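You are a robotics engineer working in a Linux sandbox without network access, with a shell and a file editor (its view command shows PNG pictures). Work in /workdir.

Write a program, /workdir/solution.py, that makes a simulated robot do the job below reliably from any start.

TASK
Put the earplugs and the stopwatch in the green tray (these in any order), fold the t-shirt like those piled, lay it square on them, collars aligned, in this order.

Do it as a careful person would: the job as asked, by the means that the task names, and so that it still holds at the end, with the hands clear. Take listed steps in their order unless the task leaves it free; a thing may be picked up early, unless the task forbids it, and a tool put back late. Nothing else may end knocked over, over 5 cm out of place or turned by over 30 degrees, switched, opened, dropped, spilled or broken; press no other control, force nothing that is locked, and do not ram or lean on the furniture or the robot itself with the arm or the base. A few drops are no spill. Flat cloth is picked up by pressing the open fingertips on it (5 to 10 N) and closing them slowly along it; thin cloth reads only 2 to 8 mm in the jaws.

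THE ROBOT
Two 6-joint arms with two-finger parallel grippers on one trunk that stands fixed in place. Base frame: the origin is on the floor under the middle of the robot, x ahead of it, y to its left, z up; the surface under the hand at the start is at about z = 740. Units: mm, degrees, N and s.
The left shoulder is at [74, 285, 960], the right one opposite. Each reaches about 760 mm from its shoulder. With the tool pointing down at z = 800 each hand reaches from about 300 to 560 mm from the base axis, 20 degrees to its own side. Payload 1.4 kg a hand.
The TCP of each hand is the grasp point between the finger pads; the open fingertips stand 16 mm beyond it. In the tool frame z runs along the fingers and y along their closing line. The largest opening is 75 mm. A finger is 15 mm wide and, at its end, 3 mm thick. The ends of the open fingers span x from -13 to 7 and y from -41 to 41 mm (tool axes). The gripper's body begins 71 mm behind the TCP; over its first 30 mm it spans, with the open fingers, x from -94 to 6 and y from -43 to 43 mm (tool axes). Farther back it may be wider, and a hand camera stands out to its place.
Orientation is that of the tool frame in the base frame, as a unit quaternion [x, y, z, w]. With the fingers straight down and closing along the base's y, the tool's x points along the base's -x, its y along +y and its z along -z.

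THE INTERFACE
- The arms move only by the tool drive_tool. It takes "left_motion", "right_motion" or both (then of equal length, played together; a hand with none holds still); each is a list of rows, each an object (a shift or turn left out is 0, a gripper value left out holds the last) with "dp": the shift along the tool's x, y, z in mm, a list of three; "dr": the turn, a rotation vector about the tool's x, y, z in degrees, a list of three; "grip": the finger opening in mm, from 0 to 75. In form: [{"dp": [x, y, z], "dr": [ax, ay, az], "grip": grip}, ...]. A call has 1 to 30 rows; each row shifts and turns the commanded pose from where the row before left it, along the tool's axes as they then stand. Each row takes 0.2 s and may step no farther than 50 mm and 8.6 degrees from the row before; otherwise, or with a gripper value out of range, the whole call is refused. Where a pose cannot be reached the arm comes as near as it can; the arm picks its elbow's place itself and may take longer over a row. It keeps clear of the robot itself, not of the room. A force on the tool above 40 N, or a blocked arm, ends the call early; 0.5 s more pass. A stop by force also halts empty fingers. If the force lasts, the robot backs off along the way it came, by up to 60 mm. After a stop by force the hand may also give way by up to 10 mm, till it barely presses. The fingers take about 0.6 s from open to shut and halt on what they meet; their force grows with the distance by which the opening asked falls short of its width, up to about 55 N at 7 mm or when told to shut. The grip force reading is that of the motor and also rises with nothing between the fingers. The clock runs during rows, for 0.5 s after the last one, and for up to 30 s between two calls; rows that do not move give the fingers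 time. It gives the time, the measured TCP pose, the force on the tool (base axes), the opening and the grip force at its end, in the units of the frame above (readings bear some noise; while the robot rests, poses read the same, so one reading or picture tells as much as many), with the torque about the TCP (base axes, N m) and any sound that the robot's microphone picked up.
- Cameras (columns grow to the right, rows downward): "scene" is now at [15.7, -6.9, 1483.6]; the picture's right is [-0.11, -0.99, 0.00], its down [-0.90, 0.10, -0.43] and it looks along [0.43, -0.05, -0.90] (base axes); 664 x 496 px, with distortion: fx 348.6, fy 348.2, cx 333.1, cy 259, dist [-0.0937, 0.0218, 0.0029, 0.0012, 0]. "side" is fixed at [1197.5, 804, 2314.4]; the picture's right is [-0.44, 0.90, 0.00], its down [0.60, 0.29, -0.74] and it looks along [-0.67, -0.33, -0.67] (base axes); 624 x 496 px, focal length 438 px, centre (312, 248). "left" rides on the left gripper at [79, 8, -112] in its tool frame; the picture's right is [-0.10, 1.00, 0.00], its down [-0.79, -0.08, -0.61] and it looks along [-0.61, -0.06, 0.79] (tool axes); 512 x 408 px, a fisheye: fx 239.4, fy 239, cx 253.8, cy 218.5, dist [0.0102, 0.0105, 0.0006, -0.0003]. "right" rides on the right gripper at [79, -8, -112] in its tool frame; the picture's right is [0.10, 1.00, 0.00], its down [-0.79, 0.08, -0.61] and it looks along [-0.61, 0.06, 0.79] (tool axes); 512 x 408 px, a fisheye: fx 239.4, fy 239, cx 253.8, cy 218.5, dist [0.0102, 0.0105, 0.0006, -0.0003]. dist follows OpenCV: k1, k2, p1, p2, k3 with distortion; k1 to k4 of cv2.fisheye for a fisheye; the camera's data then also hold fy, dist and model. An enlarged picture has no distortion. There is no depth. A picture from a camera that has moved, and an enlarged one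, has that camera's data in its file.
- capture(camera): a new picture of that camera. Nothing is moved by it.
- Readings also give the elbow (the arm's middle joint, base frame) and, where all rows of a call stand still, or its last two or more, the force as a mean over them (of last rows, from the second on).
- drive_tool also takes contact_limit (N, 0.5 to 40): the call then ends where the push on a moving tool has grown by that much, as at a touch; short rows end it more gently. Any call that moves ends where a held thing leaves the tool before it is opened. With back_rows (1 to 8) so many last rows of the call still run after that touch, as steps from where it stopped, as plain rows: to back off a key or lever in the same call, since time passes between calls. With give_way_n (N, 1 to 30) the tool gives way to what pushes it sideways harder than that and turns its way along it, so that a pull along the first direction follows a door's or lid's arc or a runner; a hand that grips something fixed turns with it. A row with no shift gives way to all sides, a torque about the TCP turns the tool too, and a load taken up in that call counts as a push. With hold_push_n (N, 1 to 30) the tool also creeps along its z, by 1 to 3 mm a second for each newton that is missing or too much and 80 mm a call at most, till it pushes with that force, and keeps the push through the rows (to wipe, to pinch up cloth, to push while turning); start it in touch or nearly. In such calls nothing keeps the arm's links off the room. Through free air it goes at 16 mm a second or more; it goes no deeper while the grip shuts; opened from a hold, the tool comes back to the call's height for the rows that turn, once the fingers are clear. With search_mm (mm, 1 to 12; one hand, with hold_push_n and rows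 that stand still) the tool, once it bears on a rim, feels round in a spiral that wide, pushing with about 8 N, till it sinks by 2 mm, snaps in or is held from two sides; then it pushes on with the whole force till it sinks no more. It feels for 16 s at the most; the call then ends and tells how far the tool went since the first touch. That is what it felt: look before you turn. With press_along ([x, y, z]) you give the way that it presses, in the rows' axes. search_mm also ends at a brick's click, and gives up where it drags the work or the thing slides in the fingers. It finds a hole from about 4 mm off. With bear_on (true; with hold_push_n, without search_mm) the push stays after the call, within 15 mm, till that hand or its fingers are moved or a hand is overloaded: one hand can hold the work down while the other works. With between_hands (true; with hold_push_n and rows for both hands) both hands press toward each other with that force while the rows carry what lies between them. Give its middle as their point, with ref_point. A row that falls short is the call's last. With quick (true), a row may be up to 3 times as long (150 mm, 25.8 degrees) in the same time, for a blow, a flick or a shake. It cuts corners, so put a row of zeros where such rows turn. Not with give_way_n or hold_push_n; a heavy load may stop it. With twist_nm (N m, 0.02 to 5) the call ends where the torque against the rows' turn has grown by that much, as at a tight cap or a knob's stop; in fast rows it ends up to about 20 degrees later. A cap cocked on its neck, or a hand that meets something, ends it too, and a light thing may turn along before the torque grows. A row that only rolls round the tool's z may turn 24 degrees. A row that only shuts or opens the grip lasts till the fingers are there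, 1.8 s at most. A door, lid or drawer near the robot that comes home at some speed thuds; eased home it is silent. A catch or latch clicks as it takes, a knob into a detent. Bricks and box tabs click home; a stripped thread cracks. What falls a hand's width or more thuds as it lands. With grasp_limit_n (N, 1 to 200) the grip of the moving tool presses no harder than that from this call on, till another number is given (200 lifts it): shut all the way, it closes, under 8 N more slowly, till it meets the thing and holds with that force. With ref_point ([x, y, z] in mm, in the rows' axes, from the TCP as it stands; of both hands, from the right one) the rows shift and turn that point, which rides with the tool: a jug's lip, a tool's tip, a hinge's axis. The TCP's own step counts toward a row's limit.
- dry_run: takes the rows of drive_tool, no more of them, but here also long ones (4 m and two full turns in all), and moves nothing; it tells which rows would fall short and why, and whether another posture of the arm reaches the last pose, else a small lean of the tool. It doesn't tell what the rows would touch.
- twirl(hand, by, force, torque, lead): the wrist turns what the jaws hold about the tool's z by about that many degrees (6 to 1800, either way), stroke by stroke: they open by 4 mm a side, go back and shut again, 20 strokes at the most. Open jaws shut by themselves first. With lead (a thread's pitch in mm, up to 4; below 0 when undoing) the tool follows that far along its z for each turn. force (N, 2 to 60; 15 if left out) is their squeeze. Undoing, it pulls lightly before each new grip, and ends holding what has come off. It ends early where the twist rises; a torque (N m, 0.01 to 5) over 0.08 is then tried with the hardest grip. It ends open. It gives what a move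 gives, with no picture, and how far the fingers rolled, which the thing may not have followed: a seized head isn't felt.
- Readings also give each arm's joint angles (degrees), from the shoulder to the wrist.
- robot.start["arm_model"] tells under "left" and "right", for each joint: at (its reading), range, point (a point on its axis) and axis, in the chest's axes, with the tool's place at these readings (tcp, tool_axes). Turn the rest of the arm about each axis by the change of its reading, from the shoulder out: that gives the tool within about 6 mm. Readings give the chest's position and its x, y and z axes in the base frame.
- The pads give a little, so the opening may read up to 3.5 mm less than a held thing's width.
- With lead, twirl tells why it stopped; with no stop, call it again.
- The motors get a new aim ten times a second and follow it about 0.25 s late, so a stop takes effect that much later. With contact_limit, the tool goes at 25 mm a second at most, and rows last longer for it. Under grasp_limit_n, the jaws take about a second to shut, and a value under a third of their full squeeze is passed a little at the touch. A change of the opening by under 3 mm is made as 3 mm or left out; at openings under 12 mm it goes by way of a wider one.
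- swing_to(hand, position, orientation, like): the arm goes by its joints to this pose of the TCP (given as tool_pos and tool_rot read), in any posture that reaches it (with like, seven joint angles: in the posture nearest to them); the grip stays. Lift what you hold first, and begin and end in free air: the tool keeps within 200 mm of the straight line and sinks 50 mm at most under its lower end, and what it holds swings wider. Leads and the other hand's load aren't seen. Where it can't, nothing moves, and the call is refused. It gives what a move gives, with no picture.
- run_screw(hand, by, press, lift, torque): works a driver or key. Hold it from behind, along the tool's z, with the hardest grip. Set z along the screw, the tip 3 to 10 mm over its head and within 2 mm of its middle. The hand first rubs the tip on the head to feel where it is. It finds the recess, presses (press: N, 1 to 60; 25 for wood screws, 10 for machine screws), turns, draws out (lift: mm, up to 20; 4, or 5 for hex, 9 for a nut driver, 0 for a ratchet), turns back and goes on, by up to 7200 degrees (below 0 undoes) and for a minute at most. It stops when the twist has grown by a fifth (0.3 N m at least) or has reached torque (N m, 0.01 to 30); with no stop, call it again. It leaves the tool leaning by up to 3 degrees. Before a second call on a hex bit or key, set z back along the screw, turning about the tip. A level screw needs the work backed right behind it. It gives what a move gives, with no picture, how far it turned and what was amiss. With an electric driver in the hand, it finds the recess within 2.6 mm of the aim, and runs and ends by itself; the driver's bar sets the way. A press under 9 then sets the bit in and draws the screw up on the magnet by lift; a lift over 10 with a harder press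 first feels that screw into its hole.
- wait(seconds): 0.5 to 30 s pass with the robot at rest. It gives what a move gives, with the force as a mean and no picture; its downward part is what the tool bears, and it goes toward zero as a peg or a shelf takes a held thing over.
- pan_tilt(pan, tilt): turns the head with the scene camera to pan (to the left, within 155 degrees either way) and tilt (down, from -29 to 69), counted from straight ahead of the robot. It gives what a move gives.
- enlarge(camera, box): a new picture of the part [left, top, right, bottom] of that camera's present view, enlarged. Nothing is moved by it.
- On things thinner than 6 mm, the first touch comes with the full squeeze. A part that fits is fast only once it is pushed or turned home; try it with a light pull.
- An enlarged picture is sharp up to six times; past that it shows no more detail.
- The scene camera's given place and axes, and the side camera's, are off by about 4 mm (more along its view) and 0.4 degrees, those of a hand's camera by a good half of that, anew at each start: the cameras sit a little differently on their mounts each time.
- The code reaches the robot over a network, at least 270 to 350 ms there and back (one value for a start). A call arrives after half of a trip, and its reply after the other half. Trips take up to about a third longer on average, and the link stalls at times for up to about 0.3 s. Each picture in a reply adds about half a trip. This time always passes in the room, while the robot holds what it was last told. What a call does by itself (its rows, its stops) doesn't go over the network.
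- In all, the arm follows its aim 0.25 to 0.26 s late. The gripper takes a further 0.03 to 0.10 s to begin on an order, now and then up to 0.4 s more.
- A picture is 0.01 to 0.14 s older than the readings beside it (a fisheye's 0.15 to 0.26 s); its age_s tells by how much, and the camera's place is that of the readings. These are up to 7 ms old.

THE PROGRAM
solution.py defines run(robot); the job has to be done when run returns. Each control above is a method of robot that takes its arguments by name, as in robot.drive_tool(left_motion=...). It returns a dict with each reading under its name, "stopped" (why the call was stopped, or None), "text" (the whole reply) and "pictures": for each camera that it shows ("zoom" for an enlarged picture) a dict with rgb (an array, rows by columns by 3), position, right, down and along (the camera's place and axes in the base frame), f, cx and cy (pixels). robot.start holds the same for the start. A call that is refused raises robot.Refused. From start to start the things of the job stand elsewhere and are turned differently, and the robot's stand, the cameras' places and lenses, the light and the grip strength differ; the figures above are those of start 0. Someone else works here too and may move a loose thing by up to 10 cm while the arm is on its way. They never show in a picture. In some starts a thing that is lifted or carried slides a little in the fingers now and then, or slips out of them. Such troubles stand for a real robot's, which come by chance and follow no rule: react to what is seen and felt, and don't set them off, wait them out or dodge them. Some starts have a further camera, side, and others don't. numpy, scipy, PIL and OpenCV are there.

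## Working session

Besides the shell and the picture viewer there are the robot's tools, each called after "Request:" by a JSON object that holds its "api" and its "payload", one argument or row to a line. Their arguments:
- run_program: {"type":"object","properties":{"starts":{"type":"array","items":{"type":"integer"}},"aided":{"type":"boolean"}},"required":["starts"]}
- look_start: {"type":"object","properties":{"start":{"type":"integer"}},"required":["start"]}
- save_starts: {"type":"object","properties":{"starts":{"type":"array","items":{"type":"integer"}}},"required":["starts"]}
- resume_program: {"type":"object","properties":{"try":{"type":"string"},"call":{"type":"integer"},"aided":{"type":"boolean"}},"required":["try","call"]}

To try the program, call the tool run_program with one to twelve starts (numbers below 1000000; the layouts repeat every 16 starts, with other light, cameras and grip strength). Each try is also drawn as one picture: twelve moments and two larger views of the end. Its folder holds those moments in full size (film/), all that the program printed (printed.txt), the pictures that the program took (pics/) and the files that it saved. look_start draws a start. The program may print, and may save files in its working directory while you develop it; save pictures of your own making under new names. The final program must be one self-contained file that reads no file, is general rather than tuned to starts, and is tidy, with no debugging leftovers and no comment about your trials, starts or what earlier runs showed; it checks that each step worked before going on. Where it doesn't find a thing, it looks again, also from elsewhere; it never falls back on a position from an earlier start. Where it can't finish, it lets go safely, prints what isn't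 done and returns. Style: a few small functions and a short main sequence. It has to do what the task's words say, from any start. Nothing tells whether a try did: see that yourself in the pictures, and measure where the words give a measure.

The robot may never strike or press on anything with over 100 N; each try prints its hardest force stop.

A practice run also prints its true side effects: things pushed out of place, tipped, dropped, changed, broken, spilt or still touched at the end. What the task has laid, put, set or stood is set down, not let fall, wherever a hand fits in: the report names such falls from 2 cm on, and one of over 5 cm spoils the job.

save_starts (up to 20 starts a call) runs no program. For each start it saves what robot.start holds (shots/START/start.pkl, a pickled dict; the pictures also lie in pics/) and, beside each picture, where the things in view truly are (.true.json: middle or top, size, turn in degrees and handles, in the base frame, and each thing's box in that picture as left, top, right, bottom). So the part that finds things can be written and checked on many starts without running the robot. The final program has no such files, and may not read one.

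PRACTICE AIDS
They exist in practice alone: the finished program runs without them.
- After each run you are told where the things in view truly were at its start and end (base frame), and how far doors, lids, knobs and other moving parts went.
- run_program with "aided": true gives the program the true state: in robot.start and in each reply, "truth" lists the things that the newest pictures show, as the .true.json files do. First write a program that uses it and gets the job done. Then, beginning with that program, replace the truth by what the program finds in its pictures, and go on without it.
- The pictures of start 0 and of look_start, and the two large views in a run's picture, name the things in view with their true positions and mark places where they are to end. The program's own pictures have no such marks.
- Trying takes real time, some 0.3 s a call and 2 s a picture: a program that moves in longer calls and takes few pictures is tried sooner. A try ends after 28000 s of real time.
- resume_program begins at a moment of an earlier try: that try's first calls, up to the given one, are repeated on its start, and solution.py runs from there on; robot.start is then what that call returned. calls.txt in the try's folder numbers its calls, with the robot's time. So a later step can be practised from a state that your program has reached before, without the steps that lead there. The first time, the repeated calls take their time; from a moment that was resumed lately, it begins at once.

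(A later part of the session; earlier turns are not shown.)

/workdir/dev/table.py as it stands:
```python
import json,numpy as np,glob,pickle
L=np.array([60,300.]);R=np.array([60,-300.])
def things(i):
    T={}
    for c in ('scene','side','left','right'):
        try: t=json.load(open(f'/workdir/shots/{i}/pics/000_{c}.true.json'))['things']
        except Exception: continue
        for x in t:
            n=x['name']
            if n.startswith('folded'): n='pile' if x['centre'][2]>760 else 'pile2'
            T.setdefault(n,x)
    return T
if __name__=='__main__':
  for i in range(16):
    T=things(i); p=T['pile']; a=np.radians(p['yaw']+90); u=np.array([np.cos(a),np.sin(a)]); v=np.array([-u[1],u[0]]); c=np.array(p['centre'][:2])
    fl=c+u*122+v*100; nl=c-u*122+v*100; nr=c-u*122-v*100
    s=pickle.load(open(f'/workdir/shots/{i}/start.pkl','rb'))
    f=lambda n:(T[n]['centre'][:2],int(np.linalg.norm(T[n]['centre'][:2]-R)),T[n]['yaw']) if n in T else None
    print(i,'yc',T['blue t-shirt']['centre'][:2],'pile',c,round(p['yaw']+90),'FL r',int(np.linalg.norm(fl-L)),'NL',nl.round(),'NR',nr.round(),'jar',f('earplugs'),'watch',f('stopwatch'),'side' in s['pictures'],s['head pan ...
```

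Request:
{"api": "run_program", "payload": {
  "starts": [0,4,9,2,7,3,13,12,6,5,15,11],
  "aided": true
}}

```text
start 0: the program crashed; ended at 64 s after 31 calls; force stops 0; side effects: none; picture: runs/009_start0/film.png
truly, at the start (base frame, mm): earplugs middle [576.0, -532.0, 762.0], turned -110.0 degrees; odds tray top [505.0, 320.0, 744.0], turned 0.0 degrees; stopwatch middle [500.0, -392.0, 750.0], turned 13.0 degrees; blue t-shirt middle [444.0, -70.0, 742.0], its own corners (two of the hem, then the upper outer ends) [[191.0, -261.0, 742.0], [178.0, 103.0, 742.0], [561.0, 209.0, 743.0], [580.0, -340.0, 743.0]], the middle of its top edge [668.0, -62.0, 742.0], 100% lying open; folded blue t-shirt middle [303.0, -453.0, 771.0], turned -89.0 degrees; folded blue t-shirt middle [312.0, -460.0, 750.0], turned -91.0 degrees; green tray middle [505.0, 320.0, 757.0], turned 0.0 degrees
truly, at the end (base frame, mm): earplugs middle [576.0, -532.0, 762.0], turned -110.0 degrees; odds tray top [505.0, 320.0, 744.0], turned 0.0 degrees; stopwatch middle [500.0, -392.0, 750.0], turned 13.0 degrees; blue t-shirt middle [421.0, -70.0, 749.0], its own corners (two of the hem, then the upper outer ends) [[189.0, -174.0, 766.0], [182.0, -11.0, 757.0], [547.0, -112.0, 755.0], [559.0, -56.0, 754.0]], the middle of its top edge [635.0, -76.0, 742.0], 47% lying open; folded blue t-shirt middle [303.0, -453.0, 771.0], turned -89.0 degrees; folded blue t-shirt middle [312.0, -460.0, 750.0], turned -91.0 degrees; green tray middle [505.0, 320.0, 757.0], turned 0.0 degrees; plug-on coil middle [162.0, -1010.0, 753.0], turned -90.0 degrees
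in=7 high=0.5 yaw=0 hem=90 hyaw=0 lift=260 dl=10 dr=0 d3=35 side=26 bite=28 taut=6
l y29 l13 t27 e -3 4 1 at 1 -2 -1 F 13 | r y-48 l12 t127 e -5 -11 0 at -2 3 3 F 12 | gap 3.9 2.5
end y-17 l35 t-34 -3 3 5 3.9 | y-49 l13 t130 1 1 2 2.3 |
edge 95 -1.8 21
r y-25 l13 t-24 e 1 0 2 at 2 0 1 F 8 | l y-121 l47 t-120 e 4 3 -4 at 0 -4 7 F 11 | gap 4.4 3.7
end y19 l15 t26 -5 3 0 3.9 | y-121 l47 t-118 3 -1 4 3.7 |
box -2 w 177 l 457 taper 4.1 stray 10 18
Traceback (most recent call last):
  File "solution.py", line 627, in run
    fold_hem(robot, a, look(robot, pic), pic, P)
    ~~~~~~~~^^^^^^^^^^^^^^^^^^^^^^^^^^^^^^^^^^^^
  File "solution.py", line 550, in fold_hem
    err = pinch(robot, a, with_hem(mask, o, u), spots, stances(spots, yaws, either=False), opening)
                          ~~~~~~~~^^^^^^^^^^^^
  File "solution.py", line 424, in with_hem
    return mask & (a > 30) | (a > 0) & (a <= 30) & (b > b[band].min()) & (b < b[band].max())
                                                        ~~~~~~~~~~~^^
ValueError: zero-size array to reduction operation minimum which has no identity

start 4: the program crashed; ended at 64 s after 31 calls; force stops 0; side effects: none; picture: runs/009_start4/film.png
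truly, at the start (base frame, mm): earplugs middle [573.0, -492.0, 762.0], turned 88.0 degrees; odds tray top [505.0, 370.0, 744.0], turned 0.0 degrees; stopwatch middle [549.0, -407.0, 750.0], turned 6.0 degrees; blue t-shirt middle [444.0, -20.0, 742.0], its own corners (two of the hem, then the upper outer ends) [[191.0, -211.0, 742.0], [178.0, 153.0, 742.0], [561.0, 259.0, 743.0], [580.0, -290.0, 743.0]], the middle of its top edge [668.0, -12.0, 742.0], 100% lying open; folded blue t-shirt middle [306.0, -377.0, 771.0], turned -85.0 degrees; folded blue t-shirt middle [320.0, -381.0, 750.0], turned -87.0 degrees
truly, at the end (base frame, mm): earplugs middle [573.0, -492.0, 762.0], turned 88.0 degrees; odds tray top [505.0, 370.0, 744.0], turned 0.0 degrees; stopwatch middle [549.0, -407.0, 750.0], turned 6.0 degrees; blue t-shirt middle [425.0, -23.0, 748.0], its own corners (two of the hem, then the upper outer ends) [[171.0, -98.0, 746.0], [187.0, 15.0, 766.0], [553.0, -41.0, 760.0], [561.0, 6.0, 758.0]], the middle of its top edge [643.0, -22.0, 742.0], 49% lying open; folded blue t-shirt middle [306.0, -377.0, 771.0], turned -85.0 degrees; folded blue t-shirt middle [320.0, -381.0, 750.0], turned -87.0 degrees; green tray middle [505.0, 370.0, 757.0], turned 0.0 degrees; plug-on coil middle [162.0, -960.0, 753.0], turned -90.0 degrees; plug-on coil middle [162.0, -1015.0, 753.0], turned -82.0 degrees
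in=3 high=0.5 yaw=0 hem=125 hyaw=0 lift=260 dl=45 dr=0 d3=35 side=26 bite=28 taut=6
l y30 l9 t26 e 1 1 4 at -2 1 0 F 9 | r y-48 l8 t156 e -15 13 7 at 1 3 8 F 13 | gap 4.6 1.9
end y-15 l27 t-34 -4 0 2 4.2 | y-48 l10 t153 0 -1 1 1.7 |
edge 96 -0.8 19
r y-26 l12 t-29 e 3 4 10 at 3 0 4 F 14 | l y52 l30 t-131 e -1 5 -5 at 0 2 -5 F 9 | gap 4.1 3.2
end y18 l21 t30 -2 1 3 3.7 | y53 l30 t-132 0 1 0 3.1 |
box -1 w 183 l 464 taper -0.5 stray 9 21
Traceback (most recent call last):
  File "solution.py", line 627, in run
    fold_hem(robot, a, look(robot, pic), pic, P)
    ~~~~~~~~^^^^^^^^^^^^^^^^^^^^^^^^^^^^^^^^^^^^
  File "solution.py", line 550, in fold_hem
    err = pinch(robot, a, with_hem(mask, o, u), spots, stances(spots, yaws, either=False), opening)
                          ~~~~~~~~^^^^^^^^^^^^
  File "solution.py", line 424, in with_hem
    return mask & (a > 30) | (a > 0) & (a <= 30) & (b > b[band].min()) & (b < b[band].max())
                                                        ~~~~~~~~~~~^^
ValueError: zero-size array to reduction operation minimum which has no identity

start 9: the program ran to its end; ended at 171 s after 81 calls; force stops 2, the hardest at 50 N; side effects: none; picture: runs/009_start9/film.png
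truly, at the start (base frame, mm): earplugs middle [708.0, -242.0, 762.0], turned -101.0 degrees; odds tray top [505.0, 470.0, 744.0], turned 0.0 degrees; stopwatch middle [533.0, -452.0, 750.0], turned 119.0 degrees; blue t-shirt middle [444.0, 80.0, 742.0], its own corners (two of the hem, then the upper outer ends) [[191.0, -111.0, 742.0], [178.0, 253.0, 742.0], [561.0, 359.0, 743.0], [580.0, -190.0, 743.0]], the middle of its top edge [668.0, 88.0, 742.0], 100% lying open; folded blue t-shirt middle [307.0, -261.0, 771.0], turned -84.0 degrees; folded blue t-shirt middle [321.0, -264.0, 750.0], turned -87.0 degrees; plug-on coil middle [162.0, -860.0, 753.0], turned -90.0 degrees
truly, at the end (base frame, mm): earplugs middle [708.0, -242.0, 762.0], turned -101.0 degrees; odds tray top [505.0, 470.0, 744.0], turned 0.0 degrees; stopwatch middle [533.0, -452.0, 750.0], turned 119.0 degrees; blue t-shirt middle [232.0, -118.0, 773.0], its own corners (two of the hem, then the upper outer ends) [[319.0, -153.0, 747.0], [205.0, -58.0, 749.0], [243.0, -145.0, 741.0], [267.0, -174.0, 805.0]], the middle of its top edge [311.0, -243.0, 783.0], 29% lying open; plug-on coil middle [162.0, -860.0, 753.0], turned -90.0 degrees; green tray middle [505.0, 470.0, 757.0], turned 0.0 degrees; plug-on coil middle [162.0, -915.0, 753.0], turned -82.0 degrees; folded blue t-shirt middle [307.0, -261.0, 771.0], turned -84.0 degrees; folded blue t-shirt middle [321.0, -264.0, 750.0], turned -87.0 degrees; plug-on coil middle [162.0, -973.0, 753.0], turned -96.0 degrees
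5 e 0 7 8 at 0 -1 5 F 12 | r y-50 l33 t129 e -12 -22 -5 at -1 1 -3 F 8 | gap 4.2 2.7
end y-13 l16 t-35 -5 0 1 4.0 | y-50 l33 t134 -1 -8 -9 2.7 |
edge 95 -4.2 4
REG 0.27 r y-28 l18 t-21 e -5 -8 -4 at 0 0 -4 F 9 | l y52 l8 t-128 e 0 0 0 at -1 4 -3 F 8 | gap 2.7 0.0
end y18 l34 t29 -2 0 1 2.5 | y53 l8 t-137 -3 3 -4 0.0 |
box 1 w 203 l 479 taper -5.6 stray 6 9
SHORT left [170. 154. 742.] 7.8
SHORT right [174. -62. 742.] 5.0
SHORT left [170. 154. 742.] 7.8
SHORT right [174. -62. 742.] 5.0
SHORT left [170. 154. 832.] 5.3
SHORT left [171. 153. 749.] 6.2
SHORT right [174. -51. 750.] 3.2
STOP hover None ["left ed as far as the arm can: row 1 (row 1: the arm would meet the robot's body; short by 19.0 mm and 5.0 degrees)"]
STOP low None ["left ed as far as the arm can: row 1 (row 1: the arm would meet the robot's body; short by 38.0 mm and 7.0 degrees)", "righted as far as the arm can: row 1 (row 1: the arm would meet the robot's body; short by 13.0 mm and 1.0 degrees)"]
STOP press None ["left ed as far as the arm can: row 1 (row 1: the arm would meet the robot's body; short by 31.0 mm and 5.0 degrees)"]
STOP press None ["left ed as far as the arm can: row 1 (row 1: the arm would meet the robot's body; short by 39.0 mm and 6.0 degrees)"]
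l y-0 l43 t-179 e -1 1 0 at 10 5 80 F 3 | r y0 l43 t-180 e 0 -11 -1 at 0 -5 9 F 1 | gap 0.0 1.3
far 610 top y45 l44 t-111 y-32 l36 t131 end y98 l31 t-106 -16 4 -18 0.0 | y-83 l9 t25 -1 7 -3 1.1 |
box 18 w 204 l 352 taper 5.1 stray 38 13
REG 0.43 l y-57 l33 t-61 e -3 -5 1 at -2 -6 -8 F 15 | r y75 l48 t74 e -7 -2 -6 at 4 3 0 F 9 | gap 3.8 2.5
over y-38 l49 t-49 5 -4 -9 3.6 | y76 l83 t67 -19 13 -22 2.3 | end y-38 l51 t-31 -4 7 -10 3.6 | y104 l41 t74 -14 5 -9 2.1 |
STOP away stopped in row 7 (left hand): the force on the tool passed its limit at 50 N (the readings are from after the stop) (hand on the robot's body); the commanded pose is now the measured one []
box -86 w 230 l 318 taper 2.4 stray 52 24
REG 0.53 REG 0.33 STOP press None ["righthed as far as the arm can: row 4 (row 4: the arm would meet the robot's body; short by 4.0 mm and 1.0 degrees)"]
l y-85 l39 t-86 e -1 -4 6 at 2 -4 -2 F 15 | r y-31 l12 t-31 e 0 0 0 at 0 1 -2 F 16 | STOP close stopped in row 7 (right hand): the force on the tool passed its limit at 40 N (the readings are from after the stop); the commanded pose is now the measured one []
gap 4.6 0.0
over y-22 l42 t-86 -2 2 -21 4.6 | y2 l29 t-13 -5 2 -6 0.0 | end y-11 l43 t-70 -3 7 -8 4.4 | y52 l24 t70 -4 -1 -5 0.0 |

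start 2: the program ran to its end; ended at 173 s after 81 calls; force stops 0; side effects: none; picture: runs/009_start2/film.png
truly, at the start (base frame, mm): earplugs middle [679.0, -493.0, 762.0], turned -138.0 degrees; odds tray top [505.0, 320.0, 744.0], turned 0.0 degrees; stopwatch middle [545.0, -482.0, 750.0], turned -63.0 degrees; blue t-shirt middle [444.0, -70.0, 742.0], its own corners (two of the hem, then the upper outer ends) [[191.0, -261.0, 742.0], [178.0, 103.0, 742.0], [561.0, 209.0, 743.0], [580.0, -340.0, 743.0]], the middle of its top edge [668.0, -62.0, 742.0], 100% lying open; folded blue t-shirt middle [316.0, -426.0, 771.0], turned -98.0 degrees; folded blue t-shirt middle [325.0, -442.0, 750.0], turned -101.0 degrees
truly, at the end (base frame, mm): earplugs middle [679.0, -493.0, 762.0], turned -138.0 degrees; odds tray top [505.0, 320.0, 744.0], turned 0.0 degrees; stopwatch middle [545.0, -482.0, 750.0], turned -63.0 degrees; blue t-shirt middle [241.0, -373.0, 781.0], its own corners (two of the hem, then the upper outer ends) [[402.0, -330.0, 778.0], [356.0, -523.0, 783.0], [237.0, -327.0, 791.0], [153.0, -338.0, 753.0]], the middle of its top edge [124.0, -270.0, 734.0], 37% lying open; folded blue t-shirt middle [316.0, -426.0, 771.0], turned -98.0 degrees; folded blue t-shirt middle [325.0, -442.0, 750.0], turned -101.0 degrees; green tray middle [505.0, 320.0, 757.0], turned 0.0 degrees; plug-on coil middle [162.0, -1010.0, 753.0], turned -90.0 degrees
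in=7 high=0.65 yaw=0 hem=105 hyaw=50 lift=260 dl=45 dr=-20 d3=50 side=26 bite=28 taut=6
l y30 l9 t39 e 0 5 4 at 1 2 -1 F 13 | r y-49 l12 t126 e -5 0 4 at 1 2 5 F 12 | gap 3.4 2.7
end y-13 l33 t-32 -5 1 0 3.1 | y-50 l14 t131 -2 2 0 2.0 |
edge 106 -0.9 5
r y-27 l13 t-24 e -3 3 4 at 3 0 2 F 10 | l y-117 l42 t-116 e -1 0 6 at 3 -3 5 F 11 | gap 3.7 1.7
end y17 l16 t27 -4 1 0 3.7 | y-116 l44 t-120 2 -1 1 1.7 |
box 2 w 205 l 477 taper -4.7 stray 3 11
SHORT left [174. -41. 742.] 5.0
SHORT left [174. -41. 742.] 5.0
SHORT left [172. -38. 750.] 5.4
l y0 l43 t-178 e 2 -3 -1 at 2 0 10 F 14 | r y-0 l38 t-179 e 3 0 -2 at 5 1 -7 F 7 | gap 1.7 3.1
far 530 top y33 l43 t-137 y-29 l23 t94 end y49 l42 t-56 -8 0 -6 1.4 | y-62 l0 t149 -2 0 1 2.7 |
box -4 w 264 l 225 taper 23.7 stray 5 11
REG 0.57 l y-49 l23 t-52 e -1 -4 -3 at -2 0 -3 F 8 | r y105 l2 t130 e -9 4 -5 at -5 0 -7 F 9 | gap 2.7 3.1
over y-48 l35 t-64 -1 1 2 2.4 | y95 l54 t64 -5 1 -5 2.7 | end y-48 l34 t-65 -2 2 -5 2.4 | y102 l42 t70 -1 -2 0 2.7 |
box -92 w 241 l 212 taper 12.5 stray 10 14
REG 0.32 l y-92 l40 t-92 e 0 0 0 at 1 -1 -2 F 10 | r y-51 l14 t-51 e 3 -2 -5 at 1 2 -2 F 9 | gap 3.7 2.7
over y-25 l46 t-88 -6 0 -3 3.4 | y9 l15 t21 -1 2 -4 2.7 | end y-32 l57 t-64 -4 3 -8 3.4 | y24 l25 t71 -4 1 -2 2.7 |

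start 7: the program crashed; ended at 64 s after 31 calls; force stops 0; side effects: none; picture: runs/009_start7/film.png
truly, at the start (base frame, mm): earplugs middle [561.0, -399.0, 762.0], turned 136.0 degrees; odds tray top [505.0, 370.0, 744.0], turned 0.0 degrees; stopwatch middle [697.0, -322.0, 750.0], turned 90.0 degrees; blue t-shirt middle [444.0, -20.0, 742.0], its own corners (two of the hem, then the upper outer ends) [[191.0, -211.0, 742.0], [178.0, 153.0, 742.0], [561.0, 259.0, 743.0], [580.0, -290.0, 743.0]], the middle of its top edge [668.0, -12.0, 742.0], 100% lying open; folded blue t-shirt middle [303.0, -379.0, 771.0], turned -80.0 degrees; folded blue t-shirt middle [316.0, -377.0, 750.0], turned -82.0 degrees
truly, at the end (base frame, mm): earplugs middle [561.0, -399.0, 762.0], turned 136.0 degrees; odds tray top [505.0, 370.0, 744.0], turned 0.0 degrees; stopwatch middle [697.0, -322.0, 750.0], turned 90.0 degrees; blue t-shirt middle [431.0, -29.0, 750.0], its own corners (two of the hem, then the upper outer ends) [[200.0, -137.0, 770.0], [182.0, 26.0, 762.0], [545.0, -75.0, 752.0], [573.0, -12.0, 767.0]], the middle of its top edge [647.0, -26.0, 742.0], 47% lying open; folded blue t-shirt middle [303.0, -379.0, 771.0], turned -80.0 degrees; folded blue t-shirt middle [316.0, -377.0, 750.0], turned -82.0 degrees; green tray middle [505.0, 370.0, 757.0], turned 0.0 degrees; plug-on coil middle [162.0, -960.0, 753.0], turned -90.0 degrees
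in=3 high=0.65 yaw=0 hem=90 hyaw=0 lift=300 dl=45 dr=0 d3=50 side=26 bite=28 taut=6
l y30 l9 t33 e -2 5 9 at 2 0 5 F 16 | r y-49 l12 t123 e 2 -13 -1 at -1 -1 3 F 12 | gap 4.1 1.9
end y-15 l28 t-28 -5 1 1 4.1 | y-49 l12 t126 2 3 0 1.5 |
edge 88 2.2 22
r y-27 l14 t-18 e -5 2 1 at 3 -1 0 F 10 | l y48 l20 t-138 e -13 6 -3 at -2 4 -3 F 10 | gap 4.1 3.0
end y18 l22 t32 -7 1 3 3.7 | y50 l22 t-127 -2 0 -2 3.0 |
box 3 w 177 l 467 taper 5.6 stray 8 25
Traceback (most recent call last):
  File "solution.py", line 627, in run
    fold_hem(robot, a, look(robot, pic), pic, P)
    ~~~~~~~~^^^^^^^^^^^^^^^^^^^^^^^^^^^^^^^^^^^^
  File "solution.py", line 550, in fold_hem
    err = pinch(robot, a, with_hem(mask, o, u), spots, stances(spots, yaws, either=False), opening)
                          ~~~~~~~~^^^^^^^^^^^^
  File "solution.py", line 424, in with_hem
    return mask & (a > 30) | (a > 0) & (a <= 30) & (b > b[band].min()) & (b < b[band].max())
                                                        ~~~~~~~~~~~^^
ValueError: zero-size array to reduction operation minimum which has no identity

start 3: the program crashed; ended at 63 s after 31 calls; force stops 0; side effects: none; picture: runs/009_start3/film.png
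truly, at the start (base frame, mm): earplugs middle [624.0, -451.0, 762.0], turned -145.0 degrees; odds tray top [505.0, 470.0, 744.0], turned 0.0 degrees; stopwatch middle [536.0, -267.0, 750.0], turned 127.0 degrees; blue t-shirt middle [444.0, 80.0, 742.0], its own corners (two of the hem, then the upper outer ends) [[191.0, -111.0, 742.0], [178.0, 253.0, 742.0], [561.0, 359.0, 743.0], [580.0, -190.0, 743.0]], the middle of its top edge [668.0, 88.0, 742.0], 100% lying open; folded blue t-shirt middle [308.0, -247.0, 771.0], turned -92.0 degrees; folded blue t-shirt middle [317.0, -258.0, 750.0], turned -95.0 degrees; plug-on coil middle [162.0, -860.0, 753.0], turned -90.0 degrees
truly, at the end (base frame, mm): earplugs middle [624.0, -451.0, 762.0], turned -145.0 degrees; odds tray top [505.0, 470.0, 744.0], turned 0.0 degrees; stopwatch middle [536.0, -267.0, 750.0], turned 127.0 degrees; blue t-shirt middle [422.0, 73.0, 748.0], its own corners (two of the hem, then the upper outer ends) [[191.0, -41.0, 755.0], [201.0, 173.0, 770.0], [551.0, 40.0, 748.0], [559.0, 94.0, 760.0]], the middle of its top edge [641.0, 81.0, 742.0], 50% lying open; plug-on coil middle [162.0, -860.0, 753.0], turned -90.0 degrees; green tray middle [505.0, 470.0, 757.0], turned 0.0 degrees; plug-on coil middle [162.0, -915.0, 753.0], turned -82.0 degrees; plug-on coil middle [162.0, -973.0, 753.0], turned -96.0 degrees; folded blue t-shirt middle [308.0, -247.0, 771.0], turned -92.0 degrees; folded blue t-shirt middle [317.0, -258.0, 750.0], turned -95.0 degrees; plug-on coil middle [162.0, -1028.0, 753.0], turned -86.0 degrees
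in=11 high=0.65 yaw=0 hem=125 hyaw=0 lift=300 dl=10 dr=0 d3=50 side=26 bite=28 taut=6
l y32 l12 t19 e -2 -11 -7 at -5 1 -7 F 12 | r y-47 l29 t133 e -10 -14 3 at 0 2 4 F 10 | gap 3.5 2.7
end y-13 l15 t-27 -8 -2 1 3.1 | y-46 l32 t134 1 0 2 2.3 |
edge 103 -2.5 19
r y-25 l19 t-24 e 1 -7 2 at 2 -1 0 F 11 | l y55 l7 t-122 e 0 10 -3 at 1 -2 2 F 11 | gap 2.3 2.3
end y20 l31 t28 -8 -2 1 2.0 | y55 l8 t-112 2 0 2 2.3 |
box -1 w 182 l 443 taper -2.8 stray 10 16
Traceback (most recent call last):
  File "solution.py", line 627, in run
    fold_hem(robot, a, look(robot, pic), pic, P)
    ~~~~~~~~^^^^^^^^^^^^^^^^^^^^^^^^^^^^^^^^^^^^
  File "solution.py", line 550, in fold_hem
    err = pinch(robot, a, with_hem(mask, o, u), spots, stances(spots, yaws, either=False), opening)
                          ~~~~~~~~^^^^^^^^^^^^
  File "solution.py", line 424, in with_hem
    return mask & (a > 30) | (a > 0) & (a <= 30) & (b > b[band].min()) & (b < b[band].max())
                                                        ~~~~~~~~~~~^^
ValueError: zero-size array to reduction operation minimum which has no identity

start 13: the program crashed; ended at 65 s after 31 calls; force stops 0; side effects: none; picture: runs/009_start13/film.png
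truly, at the start (base frame, mm): earplugs middle [772.0, -371.0, 762.0], turned 26.0 degrees; odds tray top [505.0, 320.0, 744.0], turned 0.0 degrees; stopwatch middle [550.0, -468.0, 750.0], turned -4.0 degrees; blue t-shirt middle [444.0, -70.0, 742.0], its own corners (two of the hem, then the upper outer ends) [[191.0, -261.0, 742.0], [178.0, 103.0, 742.0], [561.0, 209.0, 743.0], [580.0, -340.0, 743.0]], the middle of its top edge [668.0, -62.0, 742.0], 100% lying open; folded blue t-shirt middle [327.0, -453.0, 771.0], turned -91.0 degrees; folded blue t-shirt middle [336.0, -462.0, 750.0], turned -94.0 degrees; green tray middle [505.0, 320.0, 757.0], turned 0.0 degrees
truly, at the end (base frame, mm): earplugs middle [772.0, -371.0, 762.0], turned 26.0 degrees; odds tray top [505.0, 320.0, 744.0], turned 0.0 degrees; stopwatch middle [550.0, -468.0, 750.0], turned -4.0 degrees; blue t-shirt middle [423.0, -79.0, 748.0], its own corners (two of the hem, then the upper outer ends) [[189.0, -202.0, 753.0], [182.0, -11.0, 748.0], [548.0, -115.0, 747.0], [550.0, -67.0, 758.0]], the middle of its top edge [640.0, -74.0, 742.0], 52% lying open; folded blue t-shirt middle [327.0, -453.0, 771.0], turned -91.0 degrees; folded blue t-shirt middle [336.0, -462.0, 750.0], turned -94.0 degrees; green tray middle [505.0, 320.0, 757.0], turned 0.0 degrees; plug-on coil middle [162.0, -1010.0, 753.0], turned -90.0 degrees
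in=7 high=0.5 yaw=-40 hem=125 hyaw=50 lift=300 dl=45 dr=-20 d3=35 side=26 bite=33 taut=6
l y29 l11 t31 e -4 -2 3 at 2 0 0 F 10 | r y-47 l12 t134 e -12 1 7 at 0 1 6 F 12 | gap 3.2 2.4
end y-14 l39 t-62 -5 2 1 2.8 | y-7 l13 t171 2 3 -1 2.4 |
edge 101 -2.6 17
r y-25 l11 t-28 e -5 2 2 at 0 0 -1 F 10 | l y-124 l47 t-121 e 4 6 -2 at 2 -4 5 F 10 | gap 3.6 2.4
end y20 l14 t25 -7 -1 -2 3.2 | y-149 l51 t-137 1 2 1 2.4 |
box -3 w 199 l 464 taper -1.3 stray 8 12
Traceback (most recent call last):
  File "solution.py", line 627, in run
    fold_hem(robot, a, look(robot, pic), pic, P)
    ~~~~~~~~^^^^^^^^^^^^^^^^^^^^^^^^^^^^^^^^^^^^
  File "solution.py", line 550, in fold_hem
    err = pinch(robot, a, with_hem(mask, o, u), spots, stances(spots, yaws, either=False), opening)
                          ~~~~~~~~^^^^^^^^^^^^
  File "solution.py", line 424, in with_hem
    return mask & (a > 30) | (a > 0) & (a <= 30) & (b > b[band].min()) & (b < b[band].max())
                                                        ~~~~~~~~~~~^^
ValueError: zero-size array to reduction operation minimum which has no identity

start 12: the program ran to its end; ended at 190 s after 84 calls; force stops 0; side effects: none; picture: runs/009_start12/film.png
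truly, at the start (base frame, mm): earplugs middle [708.0, -354.0, 762.0], turned -62.0 degrees; odds tray top [505.0, 370.0, 744.0], turned 0.0 degrees; stopwatch middle [534.0, -364.0, 750.0], turned -90.0 degrees; blue t-shirt middle [444.0, -20.0, 742.0], its own corners (two of the hem, then the upper outer ends) [[191.0, -211.0, 742.0], [178.0, 153.0, 742.0], [561.0, 259.0, 743.0], [580.0, -290.0, 743.0]], the middle of its top edge [668.0, -12.0, 742.0], 100% lying open; folded blue t-shirt middle [297.0, -413.0, 771.0], turned -94.0 degrees; folded blue t-shirt middle [306.0, -425.0, 750.0], turned -96.0 degrees; green tray middle [505.0, 370.0, 757.0], turned 0.0 degrees
truly, at the end (base frame, mm): earplugs middle [708.0, -354.0, 762.0], turned -62.0 degrees; odds tray top [505.0, 370.0, 744.0], turned 0.0 degrees; stopwatch middle [534.0, -364.0, 750.0], turned -90.0 degrees; blue t-shirt middle [255.0, -325.0, 785.0], its own corners (two of the hem, then the upper outer ends) [[283.0, -423.0, 783.0], [423.0, -467.0, 788.0], [197.0, -245.0, 755.0], [259.0, -267.0, 754.0]], the middle of its top edge [134.0, -224.0, 761.0], 27% lying open; folded blue t-shirt middle [298.0, -413.0, 771.0], turned -94.0 degrees; folded blue t-shirt middle [307.0, -426.0, 750.0], turned -97.0 degrees; green tray middle [505.0, 370.0, 757.0], turned 0.0 degrees; plug-on coil middle [162.0, -960.0, 753.0], turned -90.0 degrees
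in=3 high=0.5 yaw=-40 hem=105 hyaw=50 lift=300 dl=10 dr=-20 d3=35 side=26 bite=33 taut=6
l y30 l11 t22 e 1 5 -1 at -1 1 -3 F 11 | r y-49 l9 t129 e -4 -7 2 at 1 4 6 F 11 | gap 3.3 0.0
end y-17 l46 t-73 2 2 3 1.9 | y-9 l12 t174 -2 -2 -3 0.0 |
edge 115 -6.3 32
r y-27 l16 t-24 e 4 8 -1 at -3 1 -3 F 10 | l y48 l16 t-132 e -8 15 -3 at -2 0 1 F 11 | gap 3.3 3.7
end y17 l20 t25 -7 -1 -1 3.0 | y17 l22 t-102 2 1 -1 2.2 |
box -4 w 205 l 478 taper -6.5 stray 29 10
stance apart 54 STOP press None ['left oached as far as the arm can: row 1 (row 1: the arm would meet the other arm; short by 9.0 mm and 2.0 degrees)']
STOP press None ['left ached as far as the arm can: row 1 (row 1: the arm would meet the other arm; short by 18.0 mm and 3.0 degrees)']
l y20 l37 t-156 e 2 6 -1 at -1 5 12 F 1 | r y-0 l43 t177 e 11 -5 -8 at 3 0 -2 F 4 | gap 0.0 3.3
apart 0 42 STOP lift None ["righthed as far as the arm can: row 7 (row 7: the arm would meet the robot's body; short by 5.0 mm and 4.0 degrees)"]
far 356 top y87 l56 t-96 y-77 l77 t83 apart 5 48 end y88 l37 t-117 10 -4 11 0.0 | y-69 l11 t75 8 2 8 3.0 |
apart 0 44 apart 1 44 travel 42 box 7 w 199 l 244 taper 4.3 stray 23 4
l y-74 l22 t-79 e -2 6 -6 at -1 0 -3 F 9 | r y112 l48 t113 e -4 10 0 at 5 1 -1 F 10 | gap 3.7 1.5
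STOP lift stopped in row 5 (right hand): the held thing left the tool; the commanded pose is now the measured one []
over y-36 l59 t-47 0 0 -5 1.5 | y95 l56 t65 -5 0 -1 1.1 | end y-39 l58 t-34 4 -7 7 1.1 | y102 l41 t70 4 -3 -1 1.1 |
box -96 w 131 l 256 taper -3.8 stray 7 51
stance apart 51 REG None l y-96 l46 t-96 e 0 0 0 at 2 -4 6 F 12 | r y-73 l38 t104 e 12 1 -13 at -3 -6 -10 F 5 | gap 4.4 2.6
over y-161 l114 t-114 -5 -4 -4 3.7 | y6 l23 t-21 1 1 -5 2.2 | end y-49 l79 t-71 -2 -6 12 3.7 | y43 l25 t72 -2 4 -4 2.2 |

start 6: the program ran to its end; ended at 172 s after 81 calls; force stops 0; side effects: lab tee is still touched; picture: runs/009_start6/film.png
truly, at the start (base frame, mm): earplugs middle [702.0, -249.0, 762.0], turned -159.0 degrees; odds tray top [505.0, 470.0, 744.0], turned 0.0 degrees; stopwatch middle [543.0, -313.0, 750.0], turned -127.0 degrees; blue t-shirt middle [444.0, 80.0, 742.0], its own corners (two of the hem, then the upper outer ends) [[191.0, -111.0, 742.0], [178.0, 253.0, 742.0], [561.0, 359.0, 743.0], [580.0, -190.0, 743.0]], the middle of its top edge [668.0, 88.0, 742.0], 100% lying open; folded blue t-shirt middle [312.0, -266.0, 771.0], turned -88.0 degrees; folded blue t-shirt middle [322.0, -273.0, 750.0], turned -90.0 degrees
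truly, at the end (base frame, mm): earplugs middle [702.0, -249.0, 762.0], turned -159.0 degrees; odds tray top [505.0, 470.0, 744.0], turned 0.0 degrees; stopwatch middle [543.0, -313.0, 750.0], turned -127.0 degrees; blue t-shirt middle [234.0, -226.0, 779.0], its own corners (two of the hem, then the upper outer ends) [[388.0, -128.0, 747.0], [220.0, -120.0, 773.0], [251.0, -364.0, 815.0], [163.0, -192.0, 810.0]], the middle of its top edge [171.0, -369.0, 742.0], 29% lying open; plug-on coil middle [162.0, -860.0, 753.0], turned -90.0 degrees; green tray middle [505.0, 470.0, 757.0], turned 0.0 degrees; plug-on coil middle [162.0, -915.0, 753.0], turned -82.0 degrees; plug-on coil middle [162.0, -973.0, 753.0], turned -96.0 degrees; folded blue t-shirt middle [312.0, -266.0, 771.0], turned -88.0 degrees; folded blue t-shirt middle [322.0, -273.0, 750.0], turned -90.0 degrees
in=11 high=0.5 yaw=-40 hem=90 hyaw=0 lift=260 dl=10 dr=0 d3=35 side=26 bite=33 taut=6
l y32 l10 t30 e -1 5 5 at 0 0 2 F 11 | r y124 l47 t122 e -1 4 6 at -1 6 7 F 10 | gap 3.4 1.5
STOP side stopped in row 13 (right hand): the held thing left the tool; the commanded pose is now the measured one []
end y1 l40 t-69 -5 43 38 3.4 | y151 l47 t152 -1 9 15 0.0 |
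edge 114 0.2 7
r y-25 l17 t-28 e 2 1 5 at 0 1 0 F 11 | l y54 l3 t-151 e -14 0 -1 at 0 1 -2 F 9 | gap 4.2 3.0
end y22 l33 t28 -5 -2 2 3.8 | y34 l9 t-72 4 2 -4 3.0 |
box 0 w 205 l 475 taper 0.9 stray 6 20
l y2 l37 t-177 e 3 0 2 at 0 -1 2 F 12 | r y1 l38 t180 e 0 4 -10 at 2 1 -6 F 9 | gap 1.9 4.2
far 543 top y6 l20 t-104 y-11 l29 t127 end y-0 l1 t-90 0 -3 -2 1.9 | y-0 l9 t30 -1 0 0 3.8 |
box 4 w 226 l 233 taper -2.7 stray 10 20
REG 0.56 l y-73 l21 t-83 e 0 -6 -3 at -1 2 -4 F 9 | r y81 l46 t83 e -1 4 -1 at 1 0 -2 F 11 | gap 3.4 1.9
over y-45 l46 t-52 -1 1 -1 3.0 | y95 l56 t68 -7 -2 -9 1.9 | end y-45 l47 t-52 -4 2 -6 3.0 | y101 l42 t70 1 -4 -1 1.9 |
box -47 w 173 l 324 taper -15.2 stray 15 77
REG 0.48 l y-46 l41 t-49 e 1 -2 -1 at 0 0 -3 F 8 | r y9 l28 t6 e 12 6 -6 at 0 -1 -5 F 8 | gap 0.0 1.5
over y-22 l44 t-85 -3 0 -7 0.0 | y7 l28 t-9 -3 2 -1 0.8 | end y-16 l44 t-70 -1 5 -5 0.0 | y48 l24 t71 -4 -2 -4 0.8 |

start 5: the program ran to its end; ended at 179 s after 82 calls; force stops 0; side effects: none; picture: runs/009_start5/film.png
truly, at the start (base frame, mm): earplugs middle [577.0, -360.0, 762.0], turned -34.0 degrees; odds tray top [555.0, 370.0, 744.0], turned 0.0 degrees; stopwatch middle [571.0, -466.0, 750.0], turned -107.0 degrees; blue t-shirt middle [494.0, -20.0, 742.0], its own corners (two of the hem, then the upper outer ends) [[241.0, -211.0, 742.0], [228.0, 153.0, 742.0], [611.0, 259.0, 743.0], [630.0, -290.0, 743.0]], the middle of its top edge [718.0, -12.0, 742.0], 100% lying open; folded blue t-shirt middle [360.0, -378.0, 771.0], turned -95.0 degrees; folded blue t-shirt middle [369.0, -391.0, 750.0], turned -98.0 degrees
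truly, at the end (base frame, mm): earplugs middle [577.0, -360.0, 762.0], turned -34.0 degrees; odds tray top [555.0, 370.0, 744.0], turned 0.0 degrees; stopwatch middle [571.0, -466.0, 750.0], turned -107.0 degrees; blue t-shirt middle [344.0, -435.0, 795.0], its own corners (two of the hem, then the upper outer ends) [[213.0, -314.0, 744.0], [347.0, -551.0, 742.0], [355.0, -447.0, 786.0], [275.0, -364.0, 782.0]], the middle of its top edge [469.0, -480.0, 769.0], 24% lying open; folded blue t-shirt middle [360.0, -378.0, 771.0], turned -95.0 degrees; folded blue t-shirt middle [369.0, -391.0, 750.0], turned -98.0 degrees; plug-on coil middle [212.0, -960.0, 753.0], turned -90.0 degrees; green tray middle [555.0, 370.0, 757.0], turned 0.0 degrees; plug-on coil middle [212.0, -1015.0, 753.0], turned -82.0 degrees
in=7 high=0.65 yaw=-40 hem=140 hyaw=0 lift=260 dl=45 dr=0 d3=50 side=26 bite=33 taut=6
l y30 l21 t36 e -3 -6 17 at 5 -2 6 F 12 | r y-46 l2 t122 e -3 -2 5 at 2 1 7 F 13 | gap 4.2 2.7
end y-4 l45 t-55 -5 0 0 3.6 | y-6 l5 t153 3 3 0 2.5 |
edge 103 -0.9 12
REG 0.54 r y-25 l31 t-28 e 6 1 3 at 7 1 1 F 10 | l y56 l28 t-131 e -8 -17 0 at 1 2 -8 F 7 | gap 3.6 3.1
end y19 l32 t18 -5 0 2 1.9 | y37 l16 t-102 3 -2 -1 3.1 |
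box -3 w 188 l 487 taper 5.6 stray 9 14
l y48 l32 t-140 e -4 -8 7 at 4 -7 4 F 12 | r y-50 l36 t129 e 11 -4 -1 at -1 -1 -3 F 9 | gap 4.4 3.1
far 596 top y53 l35 t-127 y-51 l36 t126 end y36 l50 t-71 -3 0 0 0.0 | y-52 l5 t32 -7 -3 1 0.0 |
box -14 w 226 l 276 taper 2.6 stray 25 3
REG 0.35 l y-51 l46 t-51 e 0 0 0 at -7 2 -15 F 6 | r y72 l39 t73 e -1 5 4 at 2 0 0 F 9 | gap 1.3 0.0
over y-45 l47 t-52 0 -1 1 1.1 | y89 l65 t64 -2 1 9 0.0 | end y-44 l47 t-48 -2 2 -4 1.1 | y102 l42 t69 2 -2 -2 0.0 |
box -127 w 204 l 284 taper -25.1 stray 15 51
stance apart 45 REG None REG 0.45 l y-127 l40 t-127 e 0 0 0 at 5 0 1 F 9 | r y-49 l19 t127 e 1 -3 0 at 1 3 5 F 11 | gap 0.0 6.7
apart 0 47 over y-23 l45 t-85 -4 -1 -3 0.0 | y8 l14 t12 -7 6 -7 5.5 | end y-28 l55 t-66 4 0 5 0.0 | y27 l24 t72 -3 -1 -1 5.5 |

start 15: the program crashed; ended at 67 s after 32 calls; force stops 0; side effects: none; picture: runs/009_start15/film.png
truly, at the start (base frame, mm): earplugs middle [689.0, -348.0, 762.0], turned 107.0 degrees; odds tray top [505.0, 470.0, 744.0], turned 0.0 degrees; stopwatch middle [464.0, -489.0, 750.0], turned 71.0 degrees; blue t-shirt middle [444.0, 80.0, 742.0], its own corners (two of the hem, then the upper outer ends) [[191.0, -111.0, 742.0], [178.0, 253.0, 742.0], [561.0, 359.0, 743.0], [580.0, -190.0, 743.0]], the middle of its top edge [668.0, 88.0, 742.0], 100% lying open; folded blue t-shirt middle [335.0, -284.0, 771.0], turned -107.0 degrees; folded blue t-shirt middle [341.0, -295.0, 750.0], turned -110.0 degrees; plug-on coil middle [162.0, -860.0, 753.0], turned -90.0 degrees; plug-on coil middle [162.0, -915.0, 753.0], turned -82.0 degrees
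truly, at the end (base frame, mm): earplugs middle [689.0, -348.0, 762.0], turned 107.0 degrees; odds tray top [505.0, 470.0, 744.0], turned 0.0 degrees; stopwatch middle [464.0, -489.0, 750.0], turned 71.0 degrees; blue t-shirt middle [428.0, 73.0, 748.0], its own corners (two of the hem, then the upper outer ends) [[206.0, -3.0, 770.0], [182.0, 145.0, 759.0], [546.0, 55.0, 752.0], [579.0, 93.0, 769.0]], the middle of its top edge [644.0, 104.0, 742.0], 50% lying open; plug-on coil middle [162.0, -860.0, 753.0], turned -90.0 degrees; green tray middle [505.0, 470.0, 757.0], turned 0.0 degrees; plug-on coil middle [162.0, -915.0, 753.0], turned -82.0 degrees; folded blue t-shirt middle [335.0, -284.0, 771.0], turned -107.0 degrees; folded blue t-shirt middle [341.0, -295.0, 750.0], turned -110.0 degrees; plug-on coil middle [162.0, -973.0, 753.0], turned -96.0 degrees
in=3 high=0.65 yaw=-40 hem=125 hyaw=50 lift=260 dl=10 dr=-20 d3=50 side=26 bite=33 taut=6
l y29 l11 t39 e 6 6 4 at 0 1 0 F 10 | r y118 l46 t117 e 3 0 -1 at 1 3 3 F 10 | gap 3.0 2.8
end y-19 l48 t-79 -7 5 -4 3.0 | y157 l48 t157 2 2 1 1.6 |
edge 89 5.0 9
r y-28 l24 t-28 e -4 -4 3 at 2 0 1 F 12 | l y51 l6 t-156 e -7 1 -1 at -2 3 -7 F 9 | gap 3.7 3.0
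end y20 l37 t28 -3 0 5 3.7 | y11 l5 t-107 2 0 -4 3.0 |
box 3 w 184 l 467 taper 4.0 stray 8 5
Traceback (most recent call last):
  File "solution.py", line 627, in run
    fold_hem(robot, a, look(robot, pic), pic, P)
    ~~~~~~~~^^^^^^^^^^^^^^^^^^^^^^^^^^^^^^^^^^^^
  File "solution.py", line 550, in fold_hem
    err = pinch(robot, a, with_hem(mask, o, u), spots, stances(spots, yaws, either=False), opening)
                          ~~~~~~~~^^^^^^^^^^^^
  File "solution.py", line 424, in with_hem
    return mask & (a > 30) | (a > 0) & (a <= 30) & (b > b[band].min()) & (b < b[band].max())
                                                        ~~~~~~~~~~~^^
ValueError: zero-size array to reduction operation minimum which has no identity

start 11: the program ran to its end; ended at 184 s after 81 calls; force stops 0; side effects: none; picture: runs/009_start11/film.png
truly, at the start (base frame, mm): earplugs middle [555.0, -331.0, 762.0], turned -1.0 degrees; odds tray top [555.0, 470.0, 744.0], turned 0.0 degrees; stopwatch middle [561.0, -462.0, 750.0], turned 17.0 degrees; blue t-shirt middle [494.0, 80.0, 742.0], its own corners (two of the hem, then the upper outer ends) [[241.0, -111.0, 742.0], [228.0, 253.0, 742.0], [611.0, 359.0, 743.0], [630.0, -190.0, 743.0]], the middle of its top edge [718.0, 88.0, 742.0], 100% lying open; folded blue t-shirt middle [347.0, -315.0, 771.0], turned -96.0 degrees; folded blue t-shirt middle [356.0, -328.0, 750.0], turned -98.0 degrees; plug-on coil middle [212.0, -860.0, 753.0], turned -90.0 degrees
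truly, at the end (base frame, mm): earplugs middle [555.0, -331.0, 762.0], turned -1.0 degrees; odds tray top [555.0, 470.0, 744.0], turned 0.0 degrees; stopwatch middle [561.0, -462.0, 750.0], turned 17.0 degrees; blue t-shirt middle [271.0, -297.0, 770.0], its own corners (two of the hem, then the upper outer ends) [[158.0, -284.0, 600.0], [211.0, -283.0, 751.0], [322.0, -377.0, 798.0], [349.0, -293.0, 793.0]], the middle of its top edge [427.0, -312.0, 788.0], 34% lying open; plug-on coil middle [212.0, -860.0, 753.0], turned -90.0 degrees; plug-on coil middle [212.0, -915.0, 753.0], turned -82.0 degrees; green tray middle [555.0, 470.0, 757.0], turned 0.0 degrees; folded blue t-shirt middle [347.0, -315.0, 771.0], turned -96.0 degrees; folded blue t-shirt middle [356.0, -328.0, 750.0], turned -98.0 degrees; plug-on coil middle [212.0, -973.0, 753.0], turned -96.0 degrees; plug-on coil middle [212.0, -1028.0, 753.0], turned -86.0 degrees
in=11 high=0.65 yaw=-40 hem=170 hyaw=0 lift=260 dl=45 dr=-20 d3=50 side=26 bite=33 taut=6
l y30 l25 t31 e 11 2 7 at 2 0 2 F 11 | r y115 l47 t116 e 8 8 1 at 0 2 3 F 11 | gap 3.4 2.0
end y-37 l56 t-75 -2 0 3 3.1 | y152 l48 t152 5 4 8 1.7 |
edge 99 -0.9 6
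r y-22 l36 t-22 e 16 0 12 at 4 3 0 F 10 | l y54 l3 t-165 e 5 -5 -1 at 1 1 -3 F 10 | gap 4.2 3.1
end y23 l45 t27 -3 -3 1 3.9 | y19 l13 t-46 0 -2 1 2.8 |
box 1 w 189 l 487 taper -4.1 stray 7 13
l y81 l8 t-108 e -14 -3 4 at 3 -1 1 F 11 | r y-72 l38 t112 e -13 -8 -3 at 1 0 -5 F 8 | gap 3.9 3.9
far 559 top y81 l10 t-83 y-73 l37 t108 end y84 l39 t-101 -5 -2 -2 3.4 | y-79 l4 t32 -4 3 3 3.6 |
box 4 w 213 l 246 taper 5.0 stray 6 3
l y-42 l21 t-53 e 8 0 3 at 2 0 -1 F 8 | r y87 l48 t89 e 13 0 -2 at 0 -1 -2 F 9 | gap 3.9 3.6
over y-42 l59 t-45 1 2 3 2.0 | y97 l56 t67 -9 2 -12 3.4 | end y-47 l53 t-36 -1 0 1 2.0 | y102 l42 t72 -7 0 -2 3.4 |
box -48 w 167 l 312 taper 12.3 stray 65 56
REG 0.19 l y-49 l39 t-51 e 11 -1 10 at 3 -4 4 F 10 | r y-8 l40 t-8 e 0 0 0 at -4 -3 -10 F 8 | gap 5.3 3.9
over y-25 l49 t-87 0 -2 -4 5.0 | y2 l34 t-16 -6 1 0 3.9 | end y-26 l47 t-69 -4 1 3 5.0 | y26 l25 t72 -8 -1 -4 3.9 |
```

```bash
cd /workdir; python3 dev/tops.py 009 6 320 1,2 0 4 9 2 7 3 13 12 6 5 15 11
```

```text
(no output)
```

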